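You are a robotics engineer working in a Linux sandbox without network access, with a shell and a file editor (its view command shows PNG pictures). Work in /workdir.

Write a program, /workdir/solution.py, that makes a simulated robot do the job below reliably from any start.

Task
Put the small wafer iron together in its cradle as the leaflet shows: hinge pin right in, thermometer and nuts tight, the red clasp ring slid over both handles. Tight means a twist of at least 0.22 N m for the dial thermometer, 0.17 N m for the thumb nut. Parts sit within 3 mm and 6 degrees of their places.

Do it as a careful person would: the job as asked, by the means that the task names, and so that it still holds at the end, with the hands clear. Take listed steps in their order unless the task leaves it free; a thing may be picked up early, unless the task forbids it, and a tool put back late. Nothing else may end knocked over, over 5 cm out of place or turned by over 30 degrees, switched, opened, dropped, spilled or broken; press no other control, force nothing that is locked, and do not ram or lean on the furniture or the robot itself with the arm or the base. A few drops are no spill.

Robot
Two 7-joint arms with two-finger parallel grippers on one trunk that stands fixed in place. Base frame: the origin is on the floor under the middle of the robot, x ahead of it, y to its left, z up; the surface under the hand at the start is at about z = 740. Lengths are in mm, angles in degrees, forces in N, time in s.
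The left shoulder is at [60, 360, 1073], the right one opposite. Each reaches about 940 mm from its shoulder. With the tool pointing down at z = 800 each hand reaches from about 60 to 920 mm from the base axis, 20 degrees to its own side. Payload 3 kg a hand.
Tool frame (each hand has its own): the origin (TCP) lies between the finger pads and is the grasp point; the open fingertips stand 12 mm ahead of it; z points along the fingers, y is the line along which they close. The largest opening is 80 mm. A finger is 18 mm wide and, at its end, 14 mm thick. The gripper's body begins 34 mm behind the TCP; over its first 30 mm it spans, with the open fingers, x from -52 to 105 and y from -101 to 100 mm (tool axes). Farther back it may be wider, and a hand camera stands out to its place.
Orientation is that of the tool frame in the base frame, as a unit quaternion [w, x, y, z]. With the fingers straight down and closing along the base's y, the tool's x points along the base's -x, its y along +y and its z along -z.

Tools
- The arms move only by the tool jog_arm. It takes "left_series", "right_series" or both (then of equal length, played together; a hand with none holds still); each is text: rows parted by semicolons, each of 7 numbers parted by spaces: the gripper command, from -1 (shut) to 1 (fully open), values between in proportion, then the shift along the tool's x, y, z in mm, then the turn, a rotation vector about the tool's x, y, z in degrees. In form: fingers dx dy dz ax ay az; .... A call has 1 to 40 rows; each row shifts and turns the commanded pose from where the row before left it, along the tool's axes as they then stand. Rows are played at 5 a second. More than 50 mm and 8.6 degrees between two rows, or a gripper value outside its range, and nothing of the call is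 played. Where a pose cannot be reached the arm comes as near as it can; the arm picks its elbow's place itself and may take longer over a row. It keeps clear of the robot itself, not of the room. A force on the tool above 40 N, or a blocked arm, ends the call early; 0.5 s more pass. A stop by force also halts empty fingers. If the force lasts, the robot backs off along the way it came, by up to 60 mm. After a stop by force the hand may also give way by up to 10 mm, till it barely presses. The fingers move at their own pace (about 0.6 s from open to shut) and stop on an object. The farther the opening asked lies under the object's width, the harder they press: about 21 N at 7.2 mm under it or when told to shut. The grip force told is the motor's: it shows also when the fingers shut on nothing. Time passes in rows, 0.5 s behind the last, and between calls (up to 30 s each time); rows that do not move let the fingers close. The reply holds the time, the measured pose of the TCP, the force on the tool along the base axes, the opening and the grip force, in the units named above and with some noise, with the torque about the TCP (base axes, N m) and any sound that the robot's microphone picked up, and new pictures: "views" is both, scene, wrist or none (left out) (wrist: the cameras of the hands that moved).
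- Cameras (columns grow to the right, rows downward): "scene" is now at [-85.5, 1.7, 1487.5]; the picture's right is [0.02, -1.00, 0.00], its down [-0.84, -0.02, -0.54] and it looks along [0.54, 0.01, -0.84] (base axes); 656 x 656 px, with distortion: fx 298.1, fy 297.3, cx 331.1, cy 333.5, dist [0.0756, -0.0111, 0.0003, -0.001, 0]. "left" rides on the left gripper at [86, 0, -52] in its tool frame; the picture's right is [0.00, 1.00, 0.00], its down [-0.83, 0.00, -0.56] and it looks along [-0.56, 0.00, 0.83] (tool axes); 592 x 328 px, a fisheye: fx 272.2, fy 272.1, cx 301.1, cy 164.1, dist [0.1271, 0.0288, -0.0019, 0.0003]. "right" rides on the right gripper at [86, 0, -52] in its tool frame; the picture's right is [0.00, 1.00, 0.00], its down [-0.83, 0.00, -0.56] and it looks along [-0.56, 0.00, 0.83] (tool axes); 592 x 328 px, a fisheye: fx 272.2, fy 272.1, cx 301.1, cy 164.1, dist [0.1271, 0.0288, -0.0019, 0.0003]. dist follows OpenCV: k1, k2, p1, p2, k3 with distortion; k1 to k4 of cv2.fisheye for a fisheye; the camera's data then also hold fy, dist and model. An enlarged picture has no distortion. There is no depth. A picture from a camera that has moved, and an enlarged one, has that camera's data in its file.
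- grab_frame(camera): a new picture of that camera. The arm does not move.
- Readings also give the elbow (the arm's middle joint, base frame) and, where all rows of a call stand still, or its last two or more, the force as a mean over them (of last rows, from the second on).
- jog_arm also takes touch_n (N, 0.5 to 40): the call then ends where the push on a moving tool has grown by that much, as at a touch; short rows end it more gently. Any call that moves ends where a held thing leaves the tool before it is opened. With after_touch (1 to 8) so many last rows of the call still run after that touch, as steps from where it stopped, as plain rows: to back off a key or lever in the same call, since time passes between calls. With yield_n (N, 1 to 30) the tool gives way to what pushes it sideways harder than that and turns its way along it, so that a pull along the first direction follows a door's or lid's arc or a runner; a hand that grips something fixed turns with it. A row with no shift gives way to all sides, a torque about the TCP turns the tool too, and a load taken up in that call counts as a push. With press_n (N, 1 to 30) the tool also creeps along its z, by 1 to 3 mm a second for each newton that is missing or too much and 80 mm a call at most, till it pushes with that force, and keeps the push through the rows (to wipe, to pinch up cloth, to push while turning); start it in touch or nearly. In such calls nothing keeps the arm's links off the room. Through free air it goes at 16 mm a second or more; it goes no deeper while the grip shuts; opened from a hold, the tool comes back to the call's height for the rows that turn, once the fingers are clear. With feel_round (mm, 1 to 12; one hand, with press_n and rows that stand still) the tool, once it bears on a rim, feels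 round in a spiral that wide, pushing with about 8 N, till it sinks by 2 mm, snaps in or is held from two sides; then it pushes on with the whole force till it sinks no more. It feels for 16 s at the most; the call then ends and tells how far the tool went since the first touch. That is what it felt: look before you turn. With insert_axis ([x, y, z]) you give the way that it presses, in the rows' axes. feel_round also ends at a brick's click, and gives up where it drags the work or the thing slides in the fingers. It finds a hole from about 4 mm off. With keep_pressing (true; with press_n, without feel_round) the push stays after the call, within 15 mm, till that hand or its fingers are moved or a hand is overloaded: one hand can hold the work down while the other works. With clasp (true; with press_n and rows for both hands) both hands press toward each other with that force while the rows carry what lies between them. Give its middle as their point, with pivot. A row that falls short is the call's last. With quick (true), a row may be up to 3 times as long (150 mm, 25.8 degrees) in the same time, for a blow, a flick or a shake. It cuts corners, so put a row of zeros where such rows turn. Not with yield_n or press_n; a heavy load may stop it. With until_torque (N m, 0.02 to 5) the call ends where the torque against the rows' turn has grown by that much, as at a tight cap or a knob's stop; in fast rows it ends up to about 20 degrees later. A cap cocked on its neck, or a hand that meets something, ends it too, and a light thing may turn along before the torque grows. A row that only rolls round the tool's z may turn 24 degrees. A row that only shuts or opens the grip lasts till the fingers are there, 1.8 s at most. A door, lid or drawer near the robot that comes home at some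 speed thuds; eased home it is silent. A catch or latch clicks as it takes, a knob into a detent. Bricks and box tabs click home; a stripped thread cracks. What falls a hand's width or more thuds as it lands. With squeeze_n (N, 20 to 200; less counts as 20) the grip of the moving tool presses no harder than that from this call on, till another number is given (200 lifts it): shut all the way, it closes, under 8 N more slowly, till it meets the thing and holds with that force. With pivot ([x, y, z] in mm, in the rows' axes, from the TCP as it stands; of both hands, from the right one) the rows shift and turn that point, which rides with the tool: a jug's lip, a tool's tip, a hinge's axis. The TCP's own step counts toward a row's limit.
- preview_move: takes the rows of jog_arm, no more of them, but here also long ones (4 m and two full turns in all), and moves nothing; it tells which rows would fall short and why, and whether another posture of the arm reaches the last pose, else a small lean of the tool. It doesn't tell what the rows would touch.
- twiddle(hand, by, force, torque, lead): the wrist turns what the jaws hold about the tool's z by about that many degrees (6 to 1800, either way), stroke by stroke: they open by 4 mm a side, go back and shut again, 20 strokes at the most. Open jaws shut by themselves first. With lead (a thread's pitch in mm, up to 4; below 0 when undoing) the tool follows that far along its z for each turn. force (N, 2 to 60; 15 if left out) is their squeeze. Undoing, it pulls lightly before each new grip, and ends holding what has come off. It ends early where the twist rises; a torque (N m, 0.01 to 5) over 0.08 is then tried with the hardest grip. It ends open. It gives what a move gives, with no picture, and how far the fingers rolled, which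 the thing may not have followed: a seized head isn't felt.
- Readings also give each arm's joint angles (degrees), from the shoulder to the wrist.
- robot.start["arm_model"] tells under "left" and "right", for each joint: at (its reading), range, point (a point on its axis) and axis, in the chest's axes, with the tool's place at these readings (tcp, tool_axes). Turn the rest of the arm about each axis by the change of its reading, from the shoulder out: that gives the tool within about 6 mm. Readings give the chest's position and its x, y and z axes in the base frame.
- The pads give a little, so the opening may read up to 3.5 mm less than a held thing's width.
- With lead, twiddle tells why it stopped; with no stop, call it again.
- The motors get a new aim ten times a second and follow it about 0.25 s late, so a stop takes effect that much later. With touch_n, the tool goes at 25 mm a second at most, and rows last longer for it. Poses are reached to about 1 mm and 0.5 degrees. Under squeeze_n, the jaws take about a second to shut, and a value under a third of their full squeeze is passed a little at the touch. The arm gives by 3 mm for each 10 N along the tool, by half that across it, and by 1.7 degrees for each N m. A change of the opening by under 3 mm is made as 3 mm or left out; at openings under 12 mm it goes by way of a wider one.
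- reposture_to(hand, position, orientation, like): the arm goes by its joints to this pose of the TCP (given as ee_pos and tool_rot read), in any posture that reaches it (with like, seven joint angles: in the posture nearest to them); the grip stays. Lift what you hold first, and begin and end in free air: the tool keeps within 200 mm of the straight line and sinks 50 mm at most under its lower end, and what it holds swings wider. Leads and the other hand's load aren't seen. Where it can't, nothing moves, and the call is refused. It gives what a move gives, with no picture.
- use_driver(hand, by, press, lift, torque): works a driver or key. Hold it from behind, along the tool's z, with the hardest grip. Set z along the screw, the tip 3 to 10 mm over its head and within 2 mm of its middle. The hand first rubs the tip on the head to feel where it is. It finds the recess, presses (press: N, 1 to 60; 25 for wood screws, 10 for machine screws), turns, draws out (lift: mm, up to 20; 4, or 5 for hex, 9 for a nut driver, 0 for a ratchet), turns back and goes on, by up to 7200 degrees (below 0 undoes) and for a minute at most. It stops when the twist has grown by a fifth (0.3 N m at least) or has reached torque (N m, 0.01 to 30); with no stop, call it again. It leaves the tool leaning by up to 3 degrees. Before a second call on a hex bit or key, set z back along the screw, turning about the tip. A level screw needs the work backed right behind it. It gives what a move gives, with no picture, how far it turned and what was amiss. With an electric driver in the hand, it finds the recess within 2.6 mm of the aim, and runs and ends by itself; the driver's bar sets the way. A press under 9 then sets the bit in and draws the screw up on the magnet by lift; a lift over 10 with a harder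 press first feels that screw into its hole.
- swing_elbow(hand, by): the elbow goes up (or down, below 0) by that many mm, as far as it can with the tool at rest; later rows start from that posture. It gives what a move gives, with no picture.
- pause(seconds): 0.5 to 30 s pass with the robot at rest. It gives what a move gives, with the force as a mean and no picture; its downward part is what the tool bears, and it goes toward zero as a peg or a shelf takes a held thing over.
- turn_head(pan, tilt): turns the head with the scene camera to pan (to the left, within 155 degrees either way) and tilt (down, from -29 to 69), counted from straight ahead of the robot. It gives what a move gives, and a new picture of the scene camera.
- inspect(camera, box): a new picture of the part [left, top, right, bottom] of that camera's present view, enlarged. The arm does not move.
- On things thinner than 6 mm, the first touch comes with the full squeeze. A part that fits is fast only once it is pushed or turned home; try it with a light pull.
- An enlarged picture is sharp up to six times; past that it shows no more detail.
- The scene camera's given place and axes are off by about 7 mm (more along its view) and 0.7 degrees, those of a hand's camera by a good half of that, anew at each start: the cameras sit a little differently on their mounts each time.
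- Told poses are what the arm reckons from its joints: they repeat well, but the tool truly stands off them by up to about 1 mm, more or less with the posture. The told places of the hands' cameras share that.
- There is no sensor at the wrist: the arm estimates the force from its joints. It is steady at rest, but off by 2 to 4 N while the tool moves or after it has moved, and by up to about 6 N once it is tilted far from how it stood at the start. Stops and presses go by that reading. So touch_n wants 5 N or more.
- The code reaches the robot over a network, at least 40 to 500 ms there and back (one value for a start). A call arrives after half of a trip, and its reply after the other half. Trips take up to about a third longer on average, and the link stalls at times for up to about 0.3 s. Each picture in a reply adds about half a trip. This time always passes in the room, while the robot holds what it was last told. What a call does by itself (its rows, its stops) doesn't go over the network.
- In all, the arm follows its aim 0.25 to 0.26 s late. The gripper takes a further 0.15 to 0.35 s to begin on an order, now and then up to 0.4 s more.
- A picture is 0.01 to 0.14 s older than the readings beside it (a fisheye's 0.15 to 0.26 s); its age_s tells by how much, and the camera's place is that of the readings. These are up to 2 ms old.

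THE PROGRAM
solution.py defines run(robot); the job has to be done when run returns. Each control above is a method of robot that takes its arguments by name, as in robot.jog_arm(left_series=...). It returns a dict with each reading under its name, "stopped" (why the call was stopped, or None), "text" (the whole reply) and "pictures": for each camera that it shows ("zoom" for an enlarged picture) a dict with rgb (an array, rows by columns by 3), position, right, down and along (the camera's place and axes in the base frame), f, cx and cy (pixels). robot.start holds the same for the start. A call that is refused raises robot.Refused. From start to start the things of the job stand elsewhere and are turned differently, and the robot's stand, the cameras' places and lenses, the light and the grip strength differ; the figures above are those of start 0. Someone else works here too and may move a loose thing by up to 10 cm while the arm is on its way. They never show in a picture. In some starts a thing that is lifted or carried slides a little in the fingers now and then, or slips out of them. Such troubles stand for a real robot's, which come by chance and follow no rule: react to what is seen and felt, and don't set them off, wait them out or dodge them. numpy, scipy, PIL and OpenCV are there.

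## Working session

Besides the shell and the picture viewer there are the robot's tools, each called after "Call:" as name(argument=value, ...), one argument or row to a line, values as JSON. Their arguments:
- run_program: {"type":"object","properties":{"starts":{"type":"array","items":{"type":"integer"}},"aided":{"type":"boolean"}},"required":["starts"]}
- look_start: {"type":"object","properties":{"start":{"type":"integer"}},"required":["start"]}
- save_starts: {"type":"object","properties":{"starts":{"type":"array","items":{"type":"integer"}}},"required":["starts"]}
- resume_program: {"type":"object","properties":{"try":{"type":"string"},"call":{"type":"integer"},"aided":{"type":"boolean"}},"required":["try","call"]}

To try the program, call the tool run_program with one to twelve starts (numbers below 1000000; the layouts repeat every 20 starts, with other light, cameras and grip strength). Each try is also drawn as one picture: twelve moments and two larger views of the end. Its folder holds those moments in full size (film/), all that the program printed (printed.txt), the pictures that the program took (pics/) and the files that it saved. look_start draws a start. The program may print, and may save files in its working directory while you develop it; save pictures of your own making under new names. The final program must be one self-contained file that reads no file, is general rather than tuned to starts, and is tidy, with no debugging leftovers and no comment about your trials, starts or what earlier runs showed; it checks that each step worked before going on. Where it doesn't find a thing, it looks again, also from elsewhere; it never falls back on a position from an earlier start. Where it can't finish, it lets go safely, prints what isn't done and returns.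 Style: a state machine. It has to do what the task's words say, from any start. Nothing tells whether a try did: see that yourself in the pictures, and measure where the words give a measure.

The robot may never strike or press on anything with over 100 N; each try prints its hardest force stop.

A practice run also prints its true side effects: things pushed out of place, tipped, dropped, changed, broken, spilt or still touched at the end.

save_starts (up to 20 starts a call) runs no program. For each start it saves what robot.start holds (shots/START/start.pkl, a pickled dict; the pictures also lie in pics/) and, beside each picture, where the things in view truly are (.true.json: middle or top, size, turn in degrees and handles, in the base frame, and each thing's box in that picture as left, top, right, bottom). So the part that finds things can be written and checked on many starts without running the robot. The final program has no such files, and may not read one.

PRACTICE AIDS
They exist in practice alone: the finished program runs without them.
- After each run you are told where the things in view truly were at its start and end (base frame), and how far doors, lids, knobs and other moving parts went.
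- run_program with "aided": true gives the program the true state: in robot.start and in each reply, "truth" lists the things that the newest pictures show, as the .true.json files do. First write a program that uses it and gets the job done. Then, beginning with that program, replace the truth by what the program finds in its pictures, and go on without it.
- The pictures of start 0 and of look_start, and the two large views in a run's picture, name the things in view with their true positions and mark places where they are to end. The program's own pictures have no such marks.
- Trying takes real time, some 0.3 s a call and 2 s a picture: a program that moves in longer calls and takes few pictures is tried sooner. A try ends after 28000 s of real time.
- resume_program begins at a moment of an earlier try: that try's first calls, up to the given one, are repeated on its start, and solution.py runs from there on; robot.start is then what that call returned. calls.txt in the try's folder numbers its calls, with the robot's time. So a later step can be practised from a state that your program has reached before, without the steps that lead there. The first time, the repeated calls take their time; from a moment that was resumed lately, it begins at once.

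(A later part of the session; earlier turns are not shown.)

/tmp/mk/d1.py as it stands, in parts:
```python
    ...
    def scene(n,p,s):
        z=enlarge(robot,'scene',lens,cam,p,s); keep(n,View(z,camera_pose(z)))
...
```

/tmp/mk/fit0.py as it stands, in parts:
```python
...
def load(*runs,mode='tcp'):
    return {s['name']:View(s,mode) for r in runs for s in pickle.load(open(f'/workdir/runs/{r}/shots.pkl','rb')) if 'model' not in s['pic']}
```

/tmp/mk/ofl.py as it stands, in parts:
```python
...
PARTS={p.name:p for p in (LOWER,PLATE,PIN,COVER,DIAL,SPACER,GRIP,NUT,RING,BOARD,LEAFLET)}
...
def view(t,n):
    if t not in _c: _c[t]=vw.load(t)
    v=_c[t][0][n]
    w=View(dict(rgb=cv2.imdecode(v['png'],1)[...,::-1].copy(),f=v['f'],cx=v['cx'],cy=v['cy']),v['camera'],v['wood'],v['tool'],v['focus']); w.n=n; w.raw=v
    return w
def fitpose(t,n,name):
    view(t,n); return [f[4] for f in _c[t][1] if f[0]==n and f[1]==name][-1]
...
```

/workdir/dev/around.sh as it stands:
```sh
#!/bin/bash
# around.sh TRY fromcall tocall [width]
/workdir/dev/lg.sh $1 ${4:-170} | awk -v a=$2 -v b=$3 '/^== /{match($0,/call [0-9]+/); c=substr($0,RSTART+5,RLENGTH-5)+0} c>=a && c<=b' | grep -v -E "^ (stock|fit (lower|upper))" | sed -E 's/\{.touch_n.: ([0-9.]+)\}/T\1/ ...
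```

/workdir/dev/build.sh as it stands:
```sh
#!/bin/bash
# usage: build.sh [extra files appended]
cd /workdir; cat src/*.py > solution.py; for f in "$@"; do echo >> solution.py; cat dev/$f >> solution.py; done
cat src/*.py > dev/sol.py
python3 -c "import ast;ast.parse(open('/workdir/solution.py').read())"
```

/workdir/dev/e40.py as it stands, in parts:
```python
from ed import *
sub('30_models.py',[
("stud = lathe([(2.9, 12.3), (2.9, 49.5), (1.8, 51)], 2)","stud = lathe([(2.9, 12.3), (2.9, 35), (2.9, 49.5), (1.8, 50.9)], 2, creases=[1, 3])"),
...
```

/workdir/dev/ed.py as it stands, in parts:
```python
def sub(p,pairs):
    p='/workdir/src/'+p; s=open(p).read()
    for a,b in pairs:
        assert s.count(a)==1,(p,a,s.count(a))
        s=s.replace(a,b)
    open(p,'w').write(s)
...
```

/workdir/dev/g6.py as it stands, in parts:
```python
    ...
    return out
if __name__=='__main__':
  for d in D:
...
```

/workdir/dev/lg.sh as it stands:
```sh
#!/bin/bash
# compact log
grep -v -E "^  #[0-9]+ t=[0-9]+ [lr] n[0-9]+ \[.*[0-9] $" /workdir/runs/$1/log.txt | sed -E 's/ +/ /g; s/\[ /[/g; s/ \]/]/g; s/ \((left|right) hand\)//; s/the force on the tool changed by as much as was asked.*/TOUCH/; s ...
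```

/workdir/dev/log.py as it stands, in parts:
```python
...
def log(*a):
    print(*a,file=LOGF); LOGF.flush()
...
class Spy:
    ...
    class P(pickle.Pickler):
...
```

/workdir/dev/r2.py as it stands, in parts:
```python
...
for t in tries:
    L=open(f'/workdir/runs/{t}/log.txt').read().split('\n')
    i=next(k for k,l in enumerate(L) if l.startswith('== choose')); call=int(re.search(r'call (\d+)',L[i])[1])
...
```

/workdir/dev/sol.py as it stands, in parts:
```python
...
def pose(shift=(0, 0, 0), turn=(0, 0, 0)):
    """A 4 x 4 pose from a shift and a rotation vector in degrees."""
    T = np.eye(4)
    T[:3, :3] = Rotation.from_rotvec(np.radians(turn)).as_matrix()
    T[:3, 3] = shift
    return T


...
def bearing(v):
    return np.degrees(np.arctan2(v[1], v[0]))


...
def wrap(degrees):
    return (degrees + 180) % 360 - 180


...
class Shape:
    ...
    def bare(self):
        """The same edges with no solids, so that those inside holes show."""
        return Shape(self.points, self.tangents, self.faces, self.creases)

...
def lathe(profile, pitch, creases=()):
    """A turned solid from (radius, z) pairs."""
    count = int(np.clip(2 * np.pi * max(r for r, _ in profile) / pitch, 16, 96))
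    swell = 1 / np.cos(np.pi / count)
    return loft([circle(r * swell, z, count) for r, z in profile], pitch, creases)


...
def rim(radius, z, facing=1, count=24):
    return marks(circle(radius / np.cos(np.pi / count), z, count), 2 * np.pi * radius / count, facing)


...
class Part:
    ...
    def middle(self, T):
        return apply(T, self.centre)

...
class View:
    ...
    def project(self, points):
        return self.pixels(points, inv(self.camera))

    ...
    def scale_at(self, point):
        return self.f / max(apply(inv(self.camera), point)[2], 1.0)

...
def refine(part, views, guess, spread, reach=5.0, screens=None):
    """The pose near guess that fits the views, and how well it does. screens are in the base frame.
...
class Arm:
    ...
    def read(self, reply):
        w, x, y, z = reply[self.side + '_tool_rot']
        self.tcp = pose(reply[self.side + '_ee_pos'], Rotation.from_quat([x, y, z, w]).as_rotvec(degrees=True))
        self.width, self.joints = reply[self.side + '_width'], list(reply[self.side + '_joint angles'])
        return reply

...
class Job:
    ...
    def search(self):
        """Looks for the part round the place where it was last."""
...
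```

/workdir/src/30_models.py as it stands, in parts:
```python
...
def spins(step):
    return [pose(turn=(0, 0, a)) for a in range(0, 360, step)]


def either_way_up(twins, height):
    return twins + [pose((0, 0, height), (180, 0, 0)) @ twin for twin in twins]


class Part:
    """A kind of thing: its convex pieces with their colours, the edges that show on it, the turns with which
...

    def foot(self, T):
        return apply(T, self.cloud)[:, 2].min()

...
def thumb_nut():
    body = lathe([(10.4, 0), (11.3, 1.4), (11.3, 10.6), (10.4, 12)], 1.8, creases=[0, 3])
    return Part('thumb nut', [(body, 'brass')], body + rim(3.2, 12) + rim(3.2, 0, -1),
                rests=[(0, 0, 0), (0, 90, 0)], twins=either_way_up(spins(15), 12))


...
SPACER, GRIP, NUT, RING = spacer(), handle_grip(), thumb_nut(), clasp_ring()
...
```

```bash
cd /workdir; dev/around.sh 039_start204 605 629 230 | cut -c1-230; grep -E "^  #(55[01]|54[89]|62[012]|61[89]) " runs/039_start204/log.txt | sed -E 's/ +/ /g' | cut -c1-200; python3 - <<'EOF'
import json,glob
for f in sorted(glob.glob('/workdir/shots/*/pics/*scene.true.json'))[:40]:
    d=json.load(open(f)); d=d if isinstance(d,list) else d.get('things',d)
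    print(f.split('/')[3],[(t['name'][:9],t.get('tilt')) for t in d if t.get('tilt')])
EOF
```

```text
== grasp thumb nut @605
 fit thumb nut [145] [0.22 0.48 0.03 0. 0. -0.] 0.85
 fit thumb nut [145] [0.21 0.49 0.02 0. 0. -0.] 0.85
 #610 t=1469 l n13 T8 [491.5 -78.2 758.4] err [-0.47 -0.61 0.16] [-0.2 0.3 -0.2] F [-4.2 0.9 0.8] J [28 43 21 111 -78 39 -54] w 36.1 0.1 
== carry thumb nut @612
 gauge thumb nut [146] [0.1 -0.1 0.5] [-0. 0. -0.1] 0.72
 track upper plate [147] [-1.86 1.55 -0.02] [-0. -0. -1.17] 0.77 0.6s
== push thumb nut @619
 #620 t=1491 l n20 T7.0 [535.7 -87. 830.] err [0.25 -0.39 9.47] [-0.2 0.1 -0.2] F [-1.7 -0.4 0.1] J [34 51 20 78 -35 80 -26] w 21.8 22.1 TOUCH
== tighten thumb nut @620
 #623 t=1558 twiddle {'hand': 'left', 'by': 1800, 'lead': 1.0, 'torque': 0.22100000000000003} | fingers rolled: 1070.0 | strokes: 7
 #624 t=1627 twiddle {'hand': 'left', 'by': 1800, 'lead': 1.0, 'torque': 0.22100000000000003} | fingers rolled: 1080.0 | strokes: 7
 #625 t=1684 twiddle {'hand': 'left', 'by': 766, 'lead': 1.0, 'torque': 0.22100000000000003} | fingers rolled: 766.0 | strokes: 6
 #626 t=1692 twiddle {'hand': 'left', 'by': 72, 'lead': 1.0, 'torque': 0.1955} | fingers rolled: 72.0 | strokes: 2
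 #627 t=1705 twiddle {'hand': 'left', 'by': 72, 'lead': 1.0, 'torque': 0.1751} | fingers rolled: 72.0 | strokes: 2
== check thumb nut @629
 track upper plate [148] [-1.31 1.56 -0.06] [0. 0.02 -2.23] 0.84 0.7s
 best thumb nut [148] [532.4 -79. 818.1] z [0. -0.01 1.] 0.93 of [0.92 0.9 0.89] [0.4 0.4]
 plan thumb nut 0.0s left 0.1 open 36.5 take [532. -79. 827.] yaw -90 sw [0. 0.] put [532. -79. 827.] yaw -92 sw [-0. 0.]
 #548 t=1204 l n3 [541.3 -19.5 850. ] err [ 0.42 -0.4 0.1 ] [ 0.2 -0.2 0.1] F [-2.2 -2. -2.3] J [ -3 39 44 111 -38 46 -28] w 22.2 21.9 
 #549 t=1206 l n2 [540.4 -19.6 846.7] err [-0.48 -0.5 -0.2 ] [ 0.2 -0.2 0.1] F [-2. -0.6 -2.8] J [ -3 39 44 111 -39 45 -28] w 22.2 21.7 
 #550 t=1207 l n3 [540.9 -19.1 847.2] err [0.02 0. 0.3 ] [ 0.2 -0.2 0.1] F [-2. 0. -2.6] J [ -3 39 44 111 -39 45 -28] w 22.2 22.6 
 #551 t=1211 l n20 {'touch_n': 7.0} [541.2 -18.7 833.5] err [ 0.32 0.4 16.6 ] [ 0.2 -0.2 0.1] F [-3.2 1.8 0. ] J [ -3 41 44 111 -41 45 -26] w 22.2 22.3 stopped in row 12 (left hand): the force on the 
 #618 t=1485 l n2 [534.8 -86.5 851.2] err [-0.65 0.11 0.67] [-0.2 0.1 -0.2] F [-1.2 -1.9 -1.9] J [ 34 49 20 78 -34 82 -27] w 21.8 22.2 
 #619 t=1486 l n3 [535.7 -86.6 850.8] err [0.25 0.01 0.27] [-0.2 0.1 -0.2] F [-1.7 -2.1 -1.8] J [ 34 49 20 78 -34 82 -27] w 21.8 22.0 
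 #620 t=1491 l n20 {'touch_n': 7.0} [535.7 -87. 830. ] err [ 0.25 -0.39 9.47] [-0.2 0.1 -0.2] F [-1.7 -0.4 0.1] J [ 34 51 20 78 -35 80 -26] w 21.8 22.1 stopped in row 18 (left hand): the force on the 
 #621 t=1493 l n1 [535.1 -86.6 829.9] err [-0.35 0.01 -0.1 ] [-0.2 0.1 -0.2] F [-1.4 -0.8 -1.4] J [ 34 51 20 78 -35 80 -26] w 30.8 0.0 
 #622 t=1496 l n12 [535.5 -79.3 832.5] err [-0.24 -0.2 -0.43] [ 0. 0.2 -0.2] F [-1.8 -0.2 -1.8] J [ 16 40 29 104 -27 43 -32] w 30.8 0.0 
0 [('hinge pin', 90)]
1 [('hinge pin', 90)]
10 [('hinge pin', 90), ('clasp rin', 90)]
11 [('hinge pin', 90), ('clasp rin', 90), ('thumb nut', 39)]
12 [('hinge pin', 90)]
13 [('hinge pin', 90)]
14 [('hinge pin', 90)]
15 [('hinge pin', 90), ('thumb nut', 27)]
16 [('hinge pin', 90)]
17 [('hinge pin', 90)]
18 [('hinge pin', 90)]
19 [('hinge pin', 90)]
2 [('hinge pin', 90), ('heat spac', 41)]
3 [('hinge pin', 90), ('thumb nut', 29)]
4 [('hinge pin', 90)]
5 [('hinge pin', 90)]
6 [('hinge pin', 90), ('thumb nut', 43)]
7 [('hinge pin', 90)]
8 [('hinge pin', 90)]
9 [('hinge pin', 90)]
```

```bash
cd /workdir; ls runs/039_start204/pics | tail -5; ls runs/039_start204/film | head -30; python3 dev/vw.py 039_start204 123 124 143 144 145 133 148 138 -c 4 -s 400
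```

```text
817_zoom.png
820_zoom.json
820_zoom.png
831_zoom.json
831_zoom.png
00_0s.png
01_46s.png
02_122s.png
03_202s.png
04_326s.png
05_505s.png
06_857s.png
07_1056s.png
08_1341s.png
09_1716s.png
10_2386s.png
11_2699s.png
```

View /tmp/m.png

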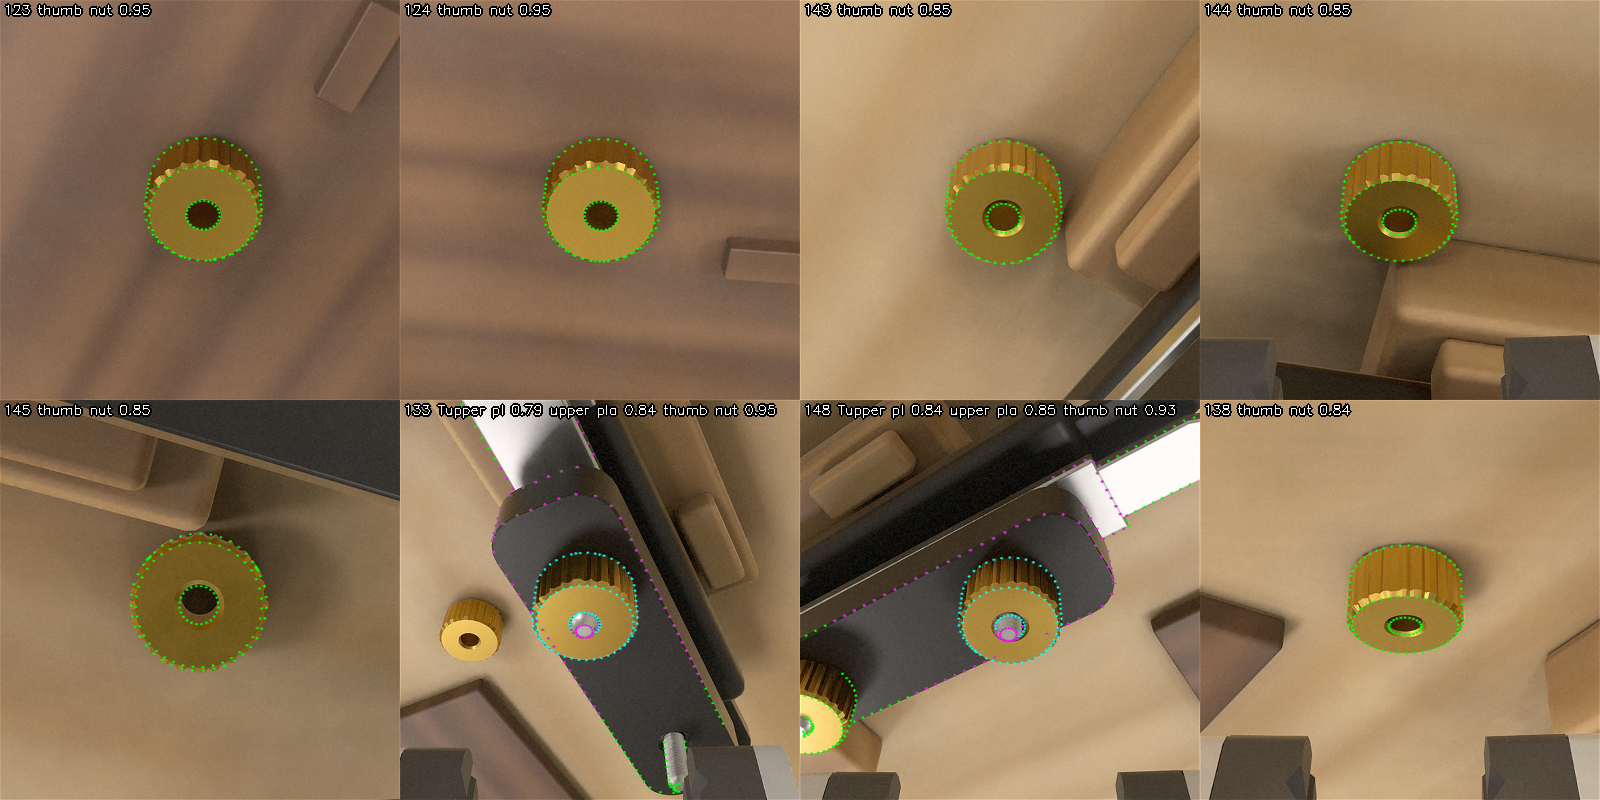

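```bash
cd /workdir; cat dev/ofl.py | head -60; python3 - <<'EOF'
import json,glob
for s in range(20):
    f=glob.glob(f'/workdir/shots/{s}/pics/*scene.true.json')[0]
    d=json.load(open(f)); d=d if isinstance(d,list) else d.get('things',d)
    print(s,[(t['name'][:9],t.get('centre'),t.get('yaw'),t.get('tilt'),t.get('size')) for t in d if 'ring' in t['name']],[t.get('yaw') for t in d if 'lower' in t['name']],[t.get('yaw') for t in d if 'grip' in t['name']])
EOF
grep -h "best spacer" runs/039_start20*/log.txt | sed -E 's/ +/ /g' | head -60 | cut -c1-100 > /dev/null; for t in runs/039_start20*; do echo $t $(grep -E "best spacer \[[0-9]+, |DROP spacer" $t/log.txt | sed -E 's/ +/ /g; s/ best spacer (\[[0-9, ]+\]).*z (\[[^]]*\]) ([0-9.]+).*/\1z\2\3/; s/DROP.*/DROP/' ); done
```

```text
# offline helpers on logged runs
import sys,pickle,cv2,numpy as np,time
sys.path.insert(0,'/workdir/dev')
from sol import *
import vw
np.set_printoptions(precision=2,suppress=True,linewidth=200)
PARTS={p.name:p for p in (LOWER,PLATE,PIN,COVER,DIAL,SPACER,GRIP,NUT,RING,BOARD,LEAFLET)}
def pp(T): return f'{T[:3,3].round(1)} r{rotation_of(T).round(1)}'
_c={}
def view(t,n):
    if t not in _c: _c[t]=vw.load(t)
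    v=_c[t][0][n]
    w=View(dict(rgb=cv2.imdecode(v['png'],1)[...,::-1].copy(),f=v['f'],cx=v['cx'],cy=v['cy']),v['camera'],v['wood'],v['tool'],v['focus']); w.n=n; w.raw=v
    return w
def fitpose(t,n,name):
    view(t,n); return [f[4] for f in _c[t][1] if f[0]==n and f[1]==name][-1]
class Dummy: n=0
def job_at(t,call):
    import sol
    class U(pickle.Unpickler):
        def persistent_load(s,k):
            return PARTS[k[1]] if k[0]=='part' else k[1] if k[0]=='state' else Dummy() if k[0]=='robot' else np.zeros(k[1],np.uint8) if k[0]=='img' else getattr(sol,k[1])
    d,name,_,_=U(open(f'/workdir/runs/{t}/snap/{call}.pkl','rb')).load()
    job=Job.__new__(Job); job.__dict__.update(d); return job
def show(v,items,size=520,crop=1.0,raw=False):
    fits=[(v.n,f'{part.name}{i}',m,v.outline((scr.unseen() if scr else 0)+part.edges.at(T),inv(v.camera))[1],None) for i,(part,T,m,scr) in enumerate(items)]
    return vw.tile(v.raw,fits,size,raw,crop)
0 [('clasp rin', [447.0, -456.0, 754.0], 148.0, 0, [14.0, 24.0, 27.0])] [-90.0] [124.0]
1 [('clasp rin', [450.0, -501.0, 754.0], 122.0, 0, [14.0, 24.0, 27.0])] [-90.0] [96.0]
2 [('clasp rin', [431.0, -516.0, 754.0], 176.0, 0, [14.0, 24.0, 27.0])] [-90.0] [-82.0]
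3 [('clasp rin', [329.0, -262.0, 754.0], -164.0, 0, [14.0, 24.0, 27.0])] [-90.0] [11.0]
4 [('clasp rin', [293.0, -386.0, 754.0], -2.0, 0, [14.0, 24.0, 27.0])] [-90.0] [92.0]
5 [('clasp rin', [609.0, -412.0, 754.0], 130.0, 0, [14.0, 24.0, 27.0])] [-90.0] [-76.0]
6 [('clasp rin', [698.0, -252.0, 754.0], -142.0, 0, [14.0, 24.0, 27.0])] [-90.0] [31.0]
7 [('clasp rin', [587.0, -422.0, 754.0], 125.0, 0, [14.0, 24.0, 27.0])] [-90.0] [-68.0]
8 [('clasp rin', [385.0, -333.0, 754.0], -178.0, 0, [14.0, 24.0, 27.0])] [-90.0] [-14.0]
9 [('clasp rin', [545.0, -365.0, 754.0], -32.0, 0, [14.0, 24.0, 27.0])] [-90.0] [114.0]
10 [('clasp rin', [410.0, -306.0, 747.0], 172.0, 90, [14.0, 24.0, 27.0])] [-90.0] [163.0]
11 [('clasp rin', [458.0, -428.0, 747.0], 167.0, 90, [14.0, 24.0, 27.0])] [-90.0] [93.0]
12 [('clasp rin', [296.0, -549.0, 754.0], 128.0, 0, [14.0, 24.0, 27.0])] [-90.0] [57.0]
13 [('clasp rin', [593.0, -422.0, 754.0], -3.0, 0, [14.0, 24.0, 27.0])] [-90.0] [-179.0]
14 [('clasp rin', [384.0, -462.0, 762.0], -75.0, 0, [14.0, 24.0, 27.0])] [-90.0] [-11.0]
15 [('clasp rin', [414.0, -432.0, 754.0], 19.0, 0, [14.0, 24.0, 27.0])] [-90.0] [-97.0]
16 [('clasp rin', [422.0, -380.0, 754.0], -71.0, 0, [14.0, 24.0, 27.0])] [-90.0] [14.0]
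17 [('clasp rin', [362.0, -391.0, 754.0], -40.0, 0, [14.0, 24.0, 27.0])] [-90.0] [-87.0]
18 [('clasp rin', [388.0, -347.0, 754.0], -48.0, 0, [14.0, 24.0, 27.0])] [-90.0] [-22.0]
19 [('clasp rin', [413.0, -443.0, 762.0], 88.0, 0, [14.0, 24.0, 27.0])] [-90.0] [90.0]
runs/039_start200 [64, 65]z[-0.01 0. 1. ]0.79 DROP [69, 70]z[-0.01 0. 1. ]0.84 [76, 77]z[-0.01 -0. 1. ]0.79 DROP [81, 82]z[-0.01 0. 1. ]0.82
runs/039_start201 [18, 19]z[-0. -0.02 1. ]0.8 [89, 90]z[-0. -0. 1.]0.77 DROP [94, 95]z[ 0.01 -0. 1. ]0.79 [101, 102]z[ 0. -0.01 1. ]0.76 DROP [106, 107]z[ 0. -0.01 1. ]0.76
runs/039_start202
runs/039_start203
runs/039_start204 [82, 83]z[-0. 0. 1.]0.8 [87, 88]z[-0. 0.01 1. ]0.8 DROP [92, 93]z[-0.01 -0. 1. ]0.85 [99, 100]z[-0.01 0. 1. ]0.88 DROP [104, 105]z[-0.01 0.01 1. ]0.88
runs/039_start205 [73, 74]z[-0.01 -0.01 1. ]0.84 DROP [78, 79]z[-0.02 -0.01 1. ]0.87 [85, 86]z[ 0. -0.01 1. ]0.83 DROP [90, 91]z[ 0. -0. 1.]0.84
runs/039_start207 [73, 74]z[-0. -0.01 1. ]0.82 DROP [78, 79]z[-0. -0.01 1. ]0.84 [82, 83]z[0. 0. 1.]0.84 [89, 90]z[-0. -0.01 1. ]0.81 [94, 95]z[-0. -0.01 1. ]0.81 DROP [99, 100]z[-0.01 0. 1. ]0.88
runs/039_start208 [18, 19]z[ 0. -0. 1.]0.82 [85, 86]z[-0. 0.01 1. ]0.79 DROP [90, 91]z[-0.01 0.01 1. ]0.82 [95, 96]z[-0.01 0.01 1. ]0.81 [98, 99]z[-0.01 0.01 1. ]0.84 [103, 104]z[-0.01 -0. 1. ]0.82 [108, 109]z[-0.01 0.01 1. ]0.83 [111, 112]z[-0.01 0.01 1. ]0.82 [116, 117]z[-0.01 -0. 1. ]0.81 [121, 122]z[-0.02 -0.01 1. ]0.77 [124, 125]z[-0. -0. 1.]0.87 [129, 130]z[-0.02 0. 1. ]0.81 [134, 135]z[-0.01 0. 1. ]0.83 [137, 138]z[-0.01 0.01 1. ]0.87
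```

```bash
cd /workdir; cat > dev/s1.py <<'EOF'
from ofl import *
import re,glob,json
def crop(t,n,name,half=16,size=200,tag=''):
    v=view(t,n); T=fitpose(t,n,name); P=PARTS[name]; m=P.middle(T); c=v.project(m); s=v.scale_at(m)*half
    z=size/(2*s); M=np.array([[z,0,size/2-z*c[0]],[0,z,size/2-z*c[1]]])
    im=cv2.warpAffine(v.rgb[...,::-1],M,(size,size),flags=cv2.INTER_AREA if z<1 else cv2.INTER_CUBIC)
    cv2.putText(im,f'{t[-3:]}/{n} {tag}',(2,12),0,0.4,(255,255,255),1); return im
def grid(ims,cols,path='/tmp/m.png'):
    ims=ims+[np.zeros_like(ims[0])]*(-len(ims)%cols)
    cv2.imwrite(path,np.vstack([np.hstack(ims[i:i+cols]) for i in range(0,len(ims),cols)]))
if __name__=='__main__':
    ims=[]
    for t in ('039_start200','039_start201','039_start204','039_start205','039_start207','039_start208'):
        dropped=False
        L=open(f'/workdir/runs/{t}/log.txt').read().split('\n')
        k=0
        for l in L:
            if l.startswith('DROP spacer'): dropped=True
            m=re.search(r'best spacer \[(\d+), (\d+)\]',l)
            if m and (dropped or k==0):
                ims.append(crop(t,int(m[1]),'spacer',14,260,'D' if dropped else '')); dropped=False; k+=1
    grid(ims,6)
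EOF
cd dev; python3 s1.py
```

```text
(no output)
```

View /tmp/m.png

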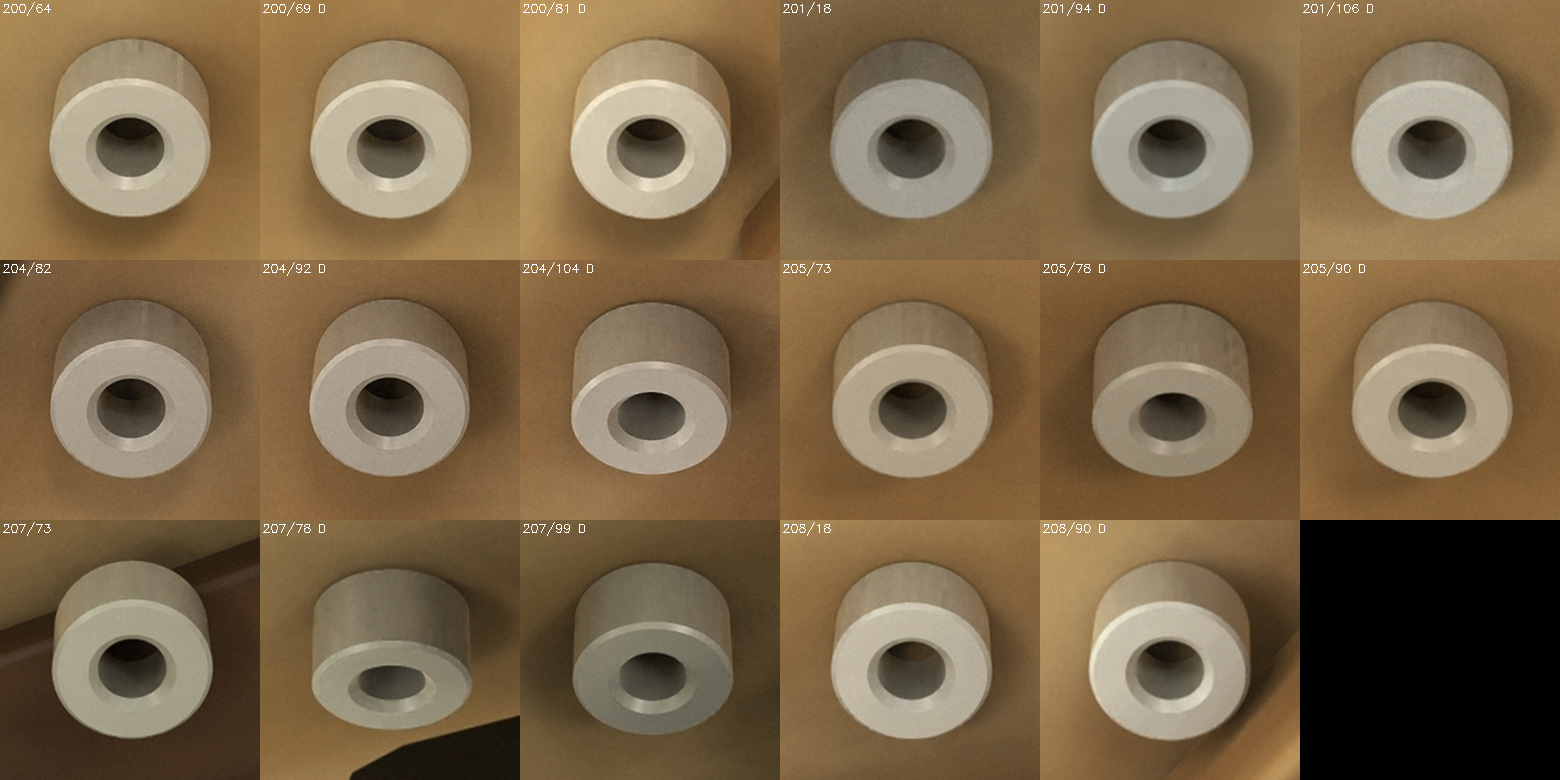

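```bash
cd /workdir/dev; cat > s2.py <<'EOF'
from s1 import *
rows=[]
for d in sorted(glob.glob('/workdir/runs/03[18]_start*')):
    t=d.split('/')[-1]; s=int(t.split('start')[1])%20
    tr=json.load(open(glob.glob(f'/workdir/shots/{s}/pics/*scene.true.json')[0])); tr=tr if isinstance(tr,list) else tr.get('things',tr)
    R=[x for x in tr if 'ring' in x['name']][0]
    for m in re.finditer(r'best clasp ring \[(\d+), (\d+)\]',open(d+'/log.txt').read()):
        for n in (int(m[1]),int(m[2])):
            v=view(t,n); T=fitpose(t,n,'clasp ring'); a=wrap(bearing(v.eye-T[:3,3])-R['yaw'])
            if R['tilt']==0 and abs(wrap(bearing(T[:3,2])-R['yaw'])+0)%180<6 or R['tilt']==0 and abs(wrap(bearing(T[:3,2])-R['yaw']))>174: rows.append((abs(a),t,n,a))
        break
rows.sort()
sel=rows[:9]+rows[-9:]
grid([crop(t,n,'clasp ring',22,260,f'{a:.0f}') for _,t,n,a in sel],6)
EOF
python3 s2.py
```

```text
(no output)
```

View /tmp/m.png

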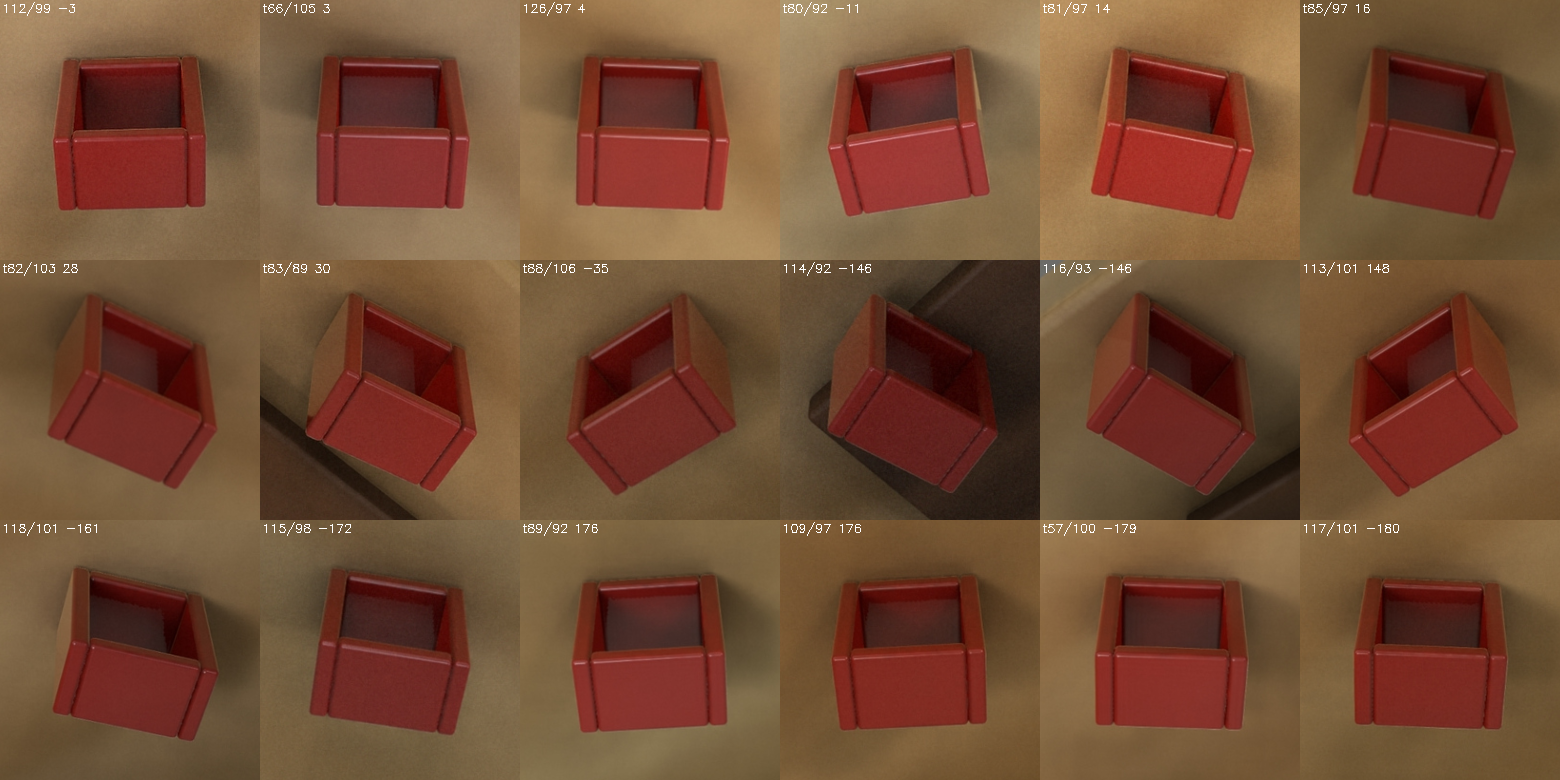

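```bash
cd /workdir/dev; cp -r ../src src_v4; cat > s3.py <<'EOF'
from s1 import *
ims=[]
for t in ('039_start200','039_start201','039_start204','039_start205','039_start207'):
    for m in re.finditer(r'best thumb nut \[(\d+), (\d+)\].*z (\[[^]]*\]) ([0-9.]+)',open(f'/workdir/runs/{t}/log.txt').read()):
        ims.append(crop(t,int(m[1]),'thumb nut',16,260,m[4]))
grid(ims,6)
EOF
python3 s3.py; cat ed.py
```

```text
def sub(p,pairs):
    p='/workdir/src/'+p; s=open(p).read()
    for a,b in pairs:
        assert s.count(a)==1,(p,a,s.count(a))
        s=s.replace(a,b)
    open(p,'w').write(s)
def between(p,a,b,new):
    p='/workdir/src/'+p; s=open(p).read(); i=s.index(a); j=s.index(b,i)
    open(p,'w').write(s[:i]+new+s[j:])
```

View /tmp/m.png

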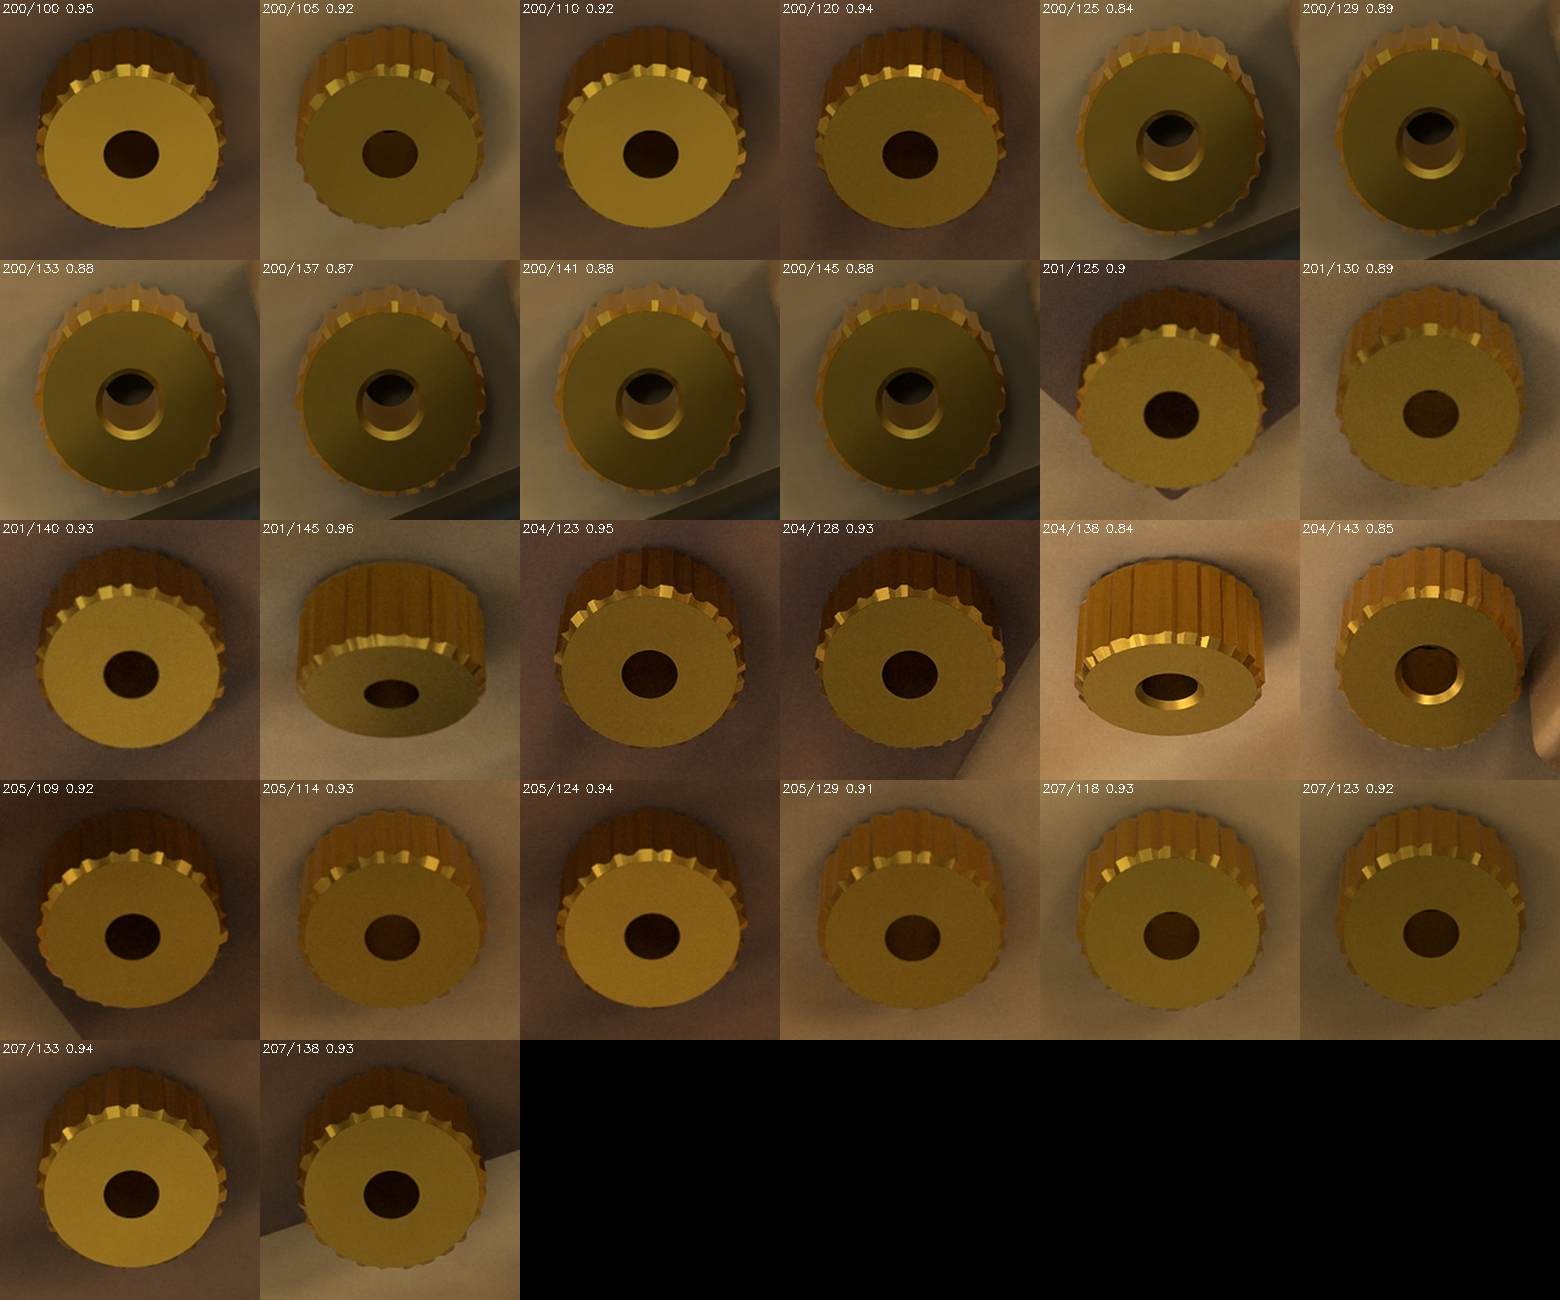

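```bash
cd /workdir/dev; python3 - <<'EOF'
from ed import *
sub('30_models.py',[("""    body = lathe([(10.4, 0), (11.3, 1.4), (11.3, 10.6), (10.4, 12)], 1.8, creases=[0, 3])
    return Part('thumb nut', [(body, 'brass')], body + rim(3.2, 12) + rim(3.2, 0, -1),
                rests=[(0, 0, 0), (0, 90, 0)], twins=either_way_up(spins(15), 12))""",
"""    \"\"\"Its thread takes only from below, where the hole is countersunk.\"\"\"
    body = lathe([(10.4, 0), (11.3, 1.4), (11.3, 10.6), (10.4, 12)], 1.8, creases=[0, 3])
    return Part('thumb nut', [(body, 'brass')], body + rim(3.2, 12) + rim(4.0, 0, -1),
                rests=[(0, 0, 0), (0, 90, 0)], twins=spins(15))"""),
("""    def foot(self, T):""","""    def overturned(self, T):
        return T @ pose(self.centre, (180, 0, 0)) @ pose(-self.centre)

    def foot(self, T):""")])
EOF
./build.sh; cat > s4.py <<'EOF'
from s1 import *
out=[]
for d in sorted(glob.glob('/workdir/runs/03[12489]_start*')):
    t=d.split('/')[-1]
    for m in re.finditer(r'best thumb nut \[(\d+), (\d+)\]',open(d+'/log.txt').read()):
        vs=[view(t,int(m[1])),view(t,int(m[2]))]; T=fitpose(t,int(m[1]),'thumb nut')
        if T[2,2]<0: T=NUT.overturned(T)
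        sp=[8,8,5,12,12,12]
        a=refine(NUT,vs,T,sp,1.9)[1]; b=refine(NUT,vs,NUT.overturned(T),sp,1.9)[1]
        out.append((round(a-b,3),t,int(m[1]),round(a,2),round(b,2),round(T[2,2],2)))
    import ofl; ofl._c.clear()
out.sort()
for o in out[:16]+out[-2:]: print(o)
print(len(out),np.median([o[0] for o in out]))
EOF
python3 s4.py
cd ..; python3 - <<'EOF'
import re,glob
import numpy as np
v=[]
for d in sorted(glob.glob('/workdir/runs/03[12489]_start*')):
    L=open(d+'/log.txt').read().split('\n')
    for i,l in enumerate(L):
        if l.startswith('== push thumb nut') and any(x.startswith('== carry') for x in L[max(0,i-14):i]):
            j=i+1
            while not L[j].startswith('==') and j<len(L)-1: j+=1
            m=re.search(r'err \[\s*(\S+)\s+(\S+)\s+(\S+)\s*\]',[x for x in L[i:j] if 'touch_n' in x][-1]); v.append((round(float(m[3])-10,1),d[-12:]))
v.sort(); print(len(v),v[:8],v[-5:])
EOF
```

```text
(-0.133, '032_start97', 93, 0.84, 0.98, np.float64(0.0))
(-0.083, '039_start204', 143, 0.83, 0.91, np.float64(1.0))
(-0.079, '039_start204', 138, 0.83, 0.91, np.float64(1.0))
(-0.033, '039_start200', 125, 0.84, 0.87, np.float64(1.0))
(-0.029, '039_start200', 141, 0.87, 0.9, np.float64(1.0))
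(-0.026, '039_start200', 133, 0.87, 0.9, np.float64(1.0))
(-0.019, '039_start200', 145, 0.88, 0.9, np.float64(1.0))
(-0.016, '039_start200', 137, 0.85, 0.87, np.float64(1.0))
(-0.012, '039_start200', 129, 0.87, 0.88, np.float64(1.0))
(0.179, '031_start88', 94, 0.87, 0.69, np.float64(1.0))
(0.185, '031_start89', 80, 0.88, 0.7, np.float64(1.0))
(0.188, '034_start108', 83, 0.86, 0.68, np.float64(1.0))
(0.188, '038_start114', 80, 0.94, 0.75, np.float64(1.0))
(0.189, '034_start104', 81, 0.94, 0.75, np.float64(1.0))
(0.189, '034_start107', 85, 0.91, 0.72, np.float64(1.0))
(0.19, '038_start119', 79, 0.91, 0.72, np.float64(1.0))
(0.227, '034_start100', 80, 0.93, 0.71, np.float64(1.0))
(0.233, '038_start118', 79, 0.94, 0.7, np.float64(1.0))
119 0.206
97 [(-0.5, '039_start204'), (2.0, '/031_start80'), (2.6, '034_start106'), (2.7, '038_start119'), (3.3, '/031_start82'), (3.3, '034_start104'), (3.5, '/032_start99'), (3.7, '/032_start96')] [(6.4, '039_start207'), (6.5, '/031_start70'), (6.6, '039_start204'), (6.8, '038_start118'), (6.8, '038_start118')]
```

```bash
cd /workdir/dev; cat > s5.py <<'EOF'
from s1 import *
import sol
body = lathe([(10.4, 0), (11.3, 1.4), (11.3, 10.6), (10.4, 12)], 1.8, creases=[0, 3])
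cases=[('039_start204',143),('039_start204',138),('039_start200',125),('039_start200',129),('039_start200',137),('031_start88',94),('034_start108',83),('039_start201',145),('039_start205',114)]
for name,edges in [('4.0',body+rim(3.2,12)+rim(4.0,0,-1)),('3.9',body+rim(3.2,12)+rim(3.9,0,-1)),('4.15',body+rim(3.2,12)+rim(4.15,0,-1)),
   ('4.0+in',body.bare()+rim(3.2,12)+rim(4.0,0,-1)+rim(3.2,0.8,-1)),('4.0x48',body+rim(3.2,12,count=40)+rim(4.0,0,-1,40)),('in only',body.bare()+rim(3.2,12)+rim(3.2,0.8,-1))]:
    P=Part('thumb nut',[(body,'brass')],edges,twins=spins(15)); r=[]
    for t,n in cases:
        vs=[view(t,n),view(t,n+1)]; T=fitpose(t,n,'thumb nut')
        if T[2,2]<0: T=NUT.overturned(T)
        sp=[8,8,5,12,12,12]
        r.append(refine(P,vs,T,sp,1.9)[1]-refine(P,vs,NUT.overturned(T),sp,1.9)[1])
    print(name,np.round(r,2))
EOF
python3 s5.py
```

```text
4.0 [-0.08 -0.08 -0.03 -0.01 -0.02  0.18  0.19  0.21  0.2 ]
3.9 [-0.05 -0.06 -0.    0.03  0.02  0.21  0.18  0.2   0.2 ]
4.15 [-0.11 -0.1  -0.05 -0.05 -0.04  0.18  0.19  0.21  0.2 ]
4.0+in [-0.09 -0.1  -0.06 -0.03 -0.04  0.19  0.22  0.27  0.21]
4.0x48 [-0.09 -0.12 -0.02 -0.02 -0.01  0.29  0.28  0.3   0.29]
in only [-0.09 -0.1  -0.05 -0.04 -0.04  0.05  0.12  0.15  0.09]
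```

```bash
cd /workdir/dev; python3 - <<'EOF'
s=open('s5.py').read()
i=s.index("for name,edges in"); j=s.index("    P=Part")
s=s[:i]+"""for name,edges in [(f'{r} {ri} {z}',body.bare()+rim(3.2,12)+rim(r,0,-1)+rim(ri,z,-1)) for r in (4.1,4.2,4.3) for ri,z in ((3.2,0.8),(3.2,1.0),(3.3,0.9))]:
"""+s[j:]
open('s5.py','w').write(s)
EOF
python3 s5.py
```

```text
4.1 3.2 0.8 [-0.1  -0.12 -0.07 -0.05 -0.05  0.19  0.23  0.28  0.22]
4.1 3.2 1.0 [-0.09 -0.09 -0.07 -0.04 -0.05  0.21  0.25  0.3   0.24]
4.1 3.3 0.9 [-0.1  -0.11 -0.07 -0.06 -0.06  0.22  0.23  0.3   0.23]
4.2 3.2 0.8 [-0.1  -0.11 -0.06 -0.06 -0.05  0.18  0.23  0.29  0.22]
4.2 3.2 1.0 [-0.09 -0.1  -0.06 -0.05 -0.05  0.21  0.26  0.3   0.25]
4.2 3.3 0.9 [-0.1  -0.1  -0.07 -0.05 -0.06  0.21  0.24  0.3   0.23]
4.3 3.2 0.8 [-0.09 -0.1  -0.04 -0.05 -0.04  0.19  0.23  0.28  0.22]
4.3 3.2 1.0 [-0.08 -0.09 -0.04 -0.04 -0.05  0.23  0.25  0.3   0.25]
4.3 3.3 0.9 [-0.09 -0.09 -0.05 -0.04 -0.05  0.21  0.24  0.29  0.24]
```

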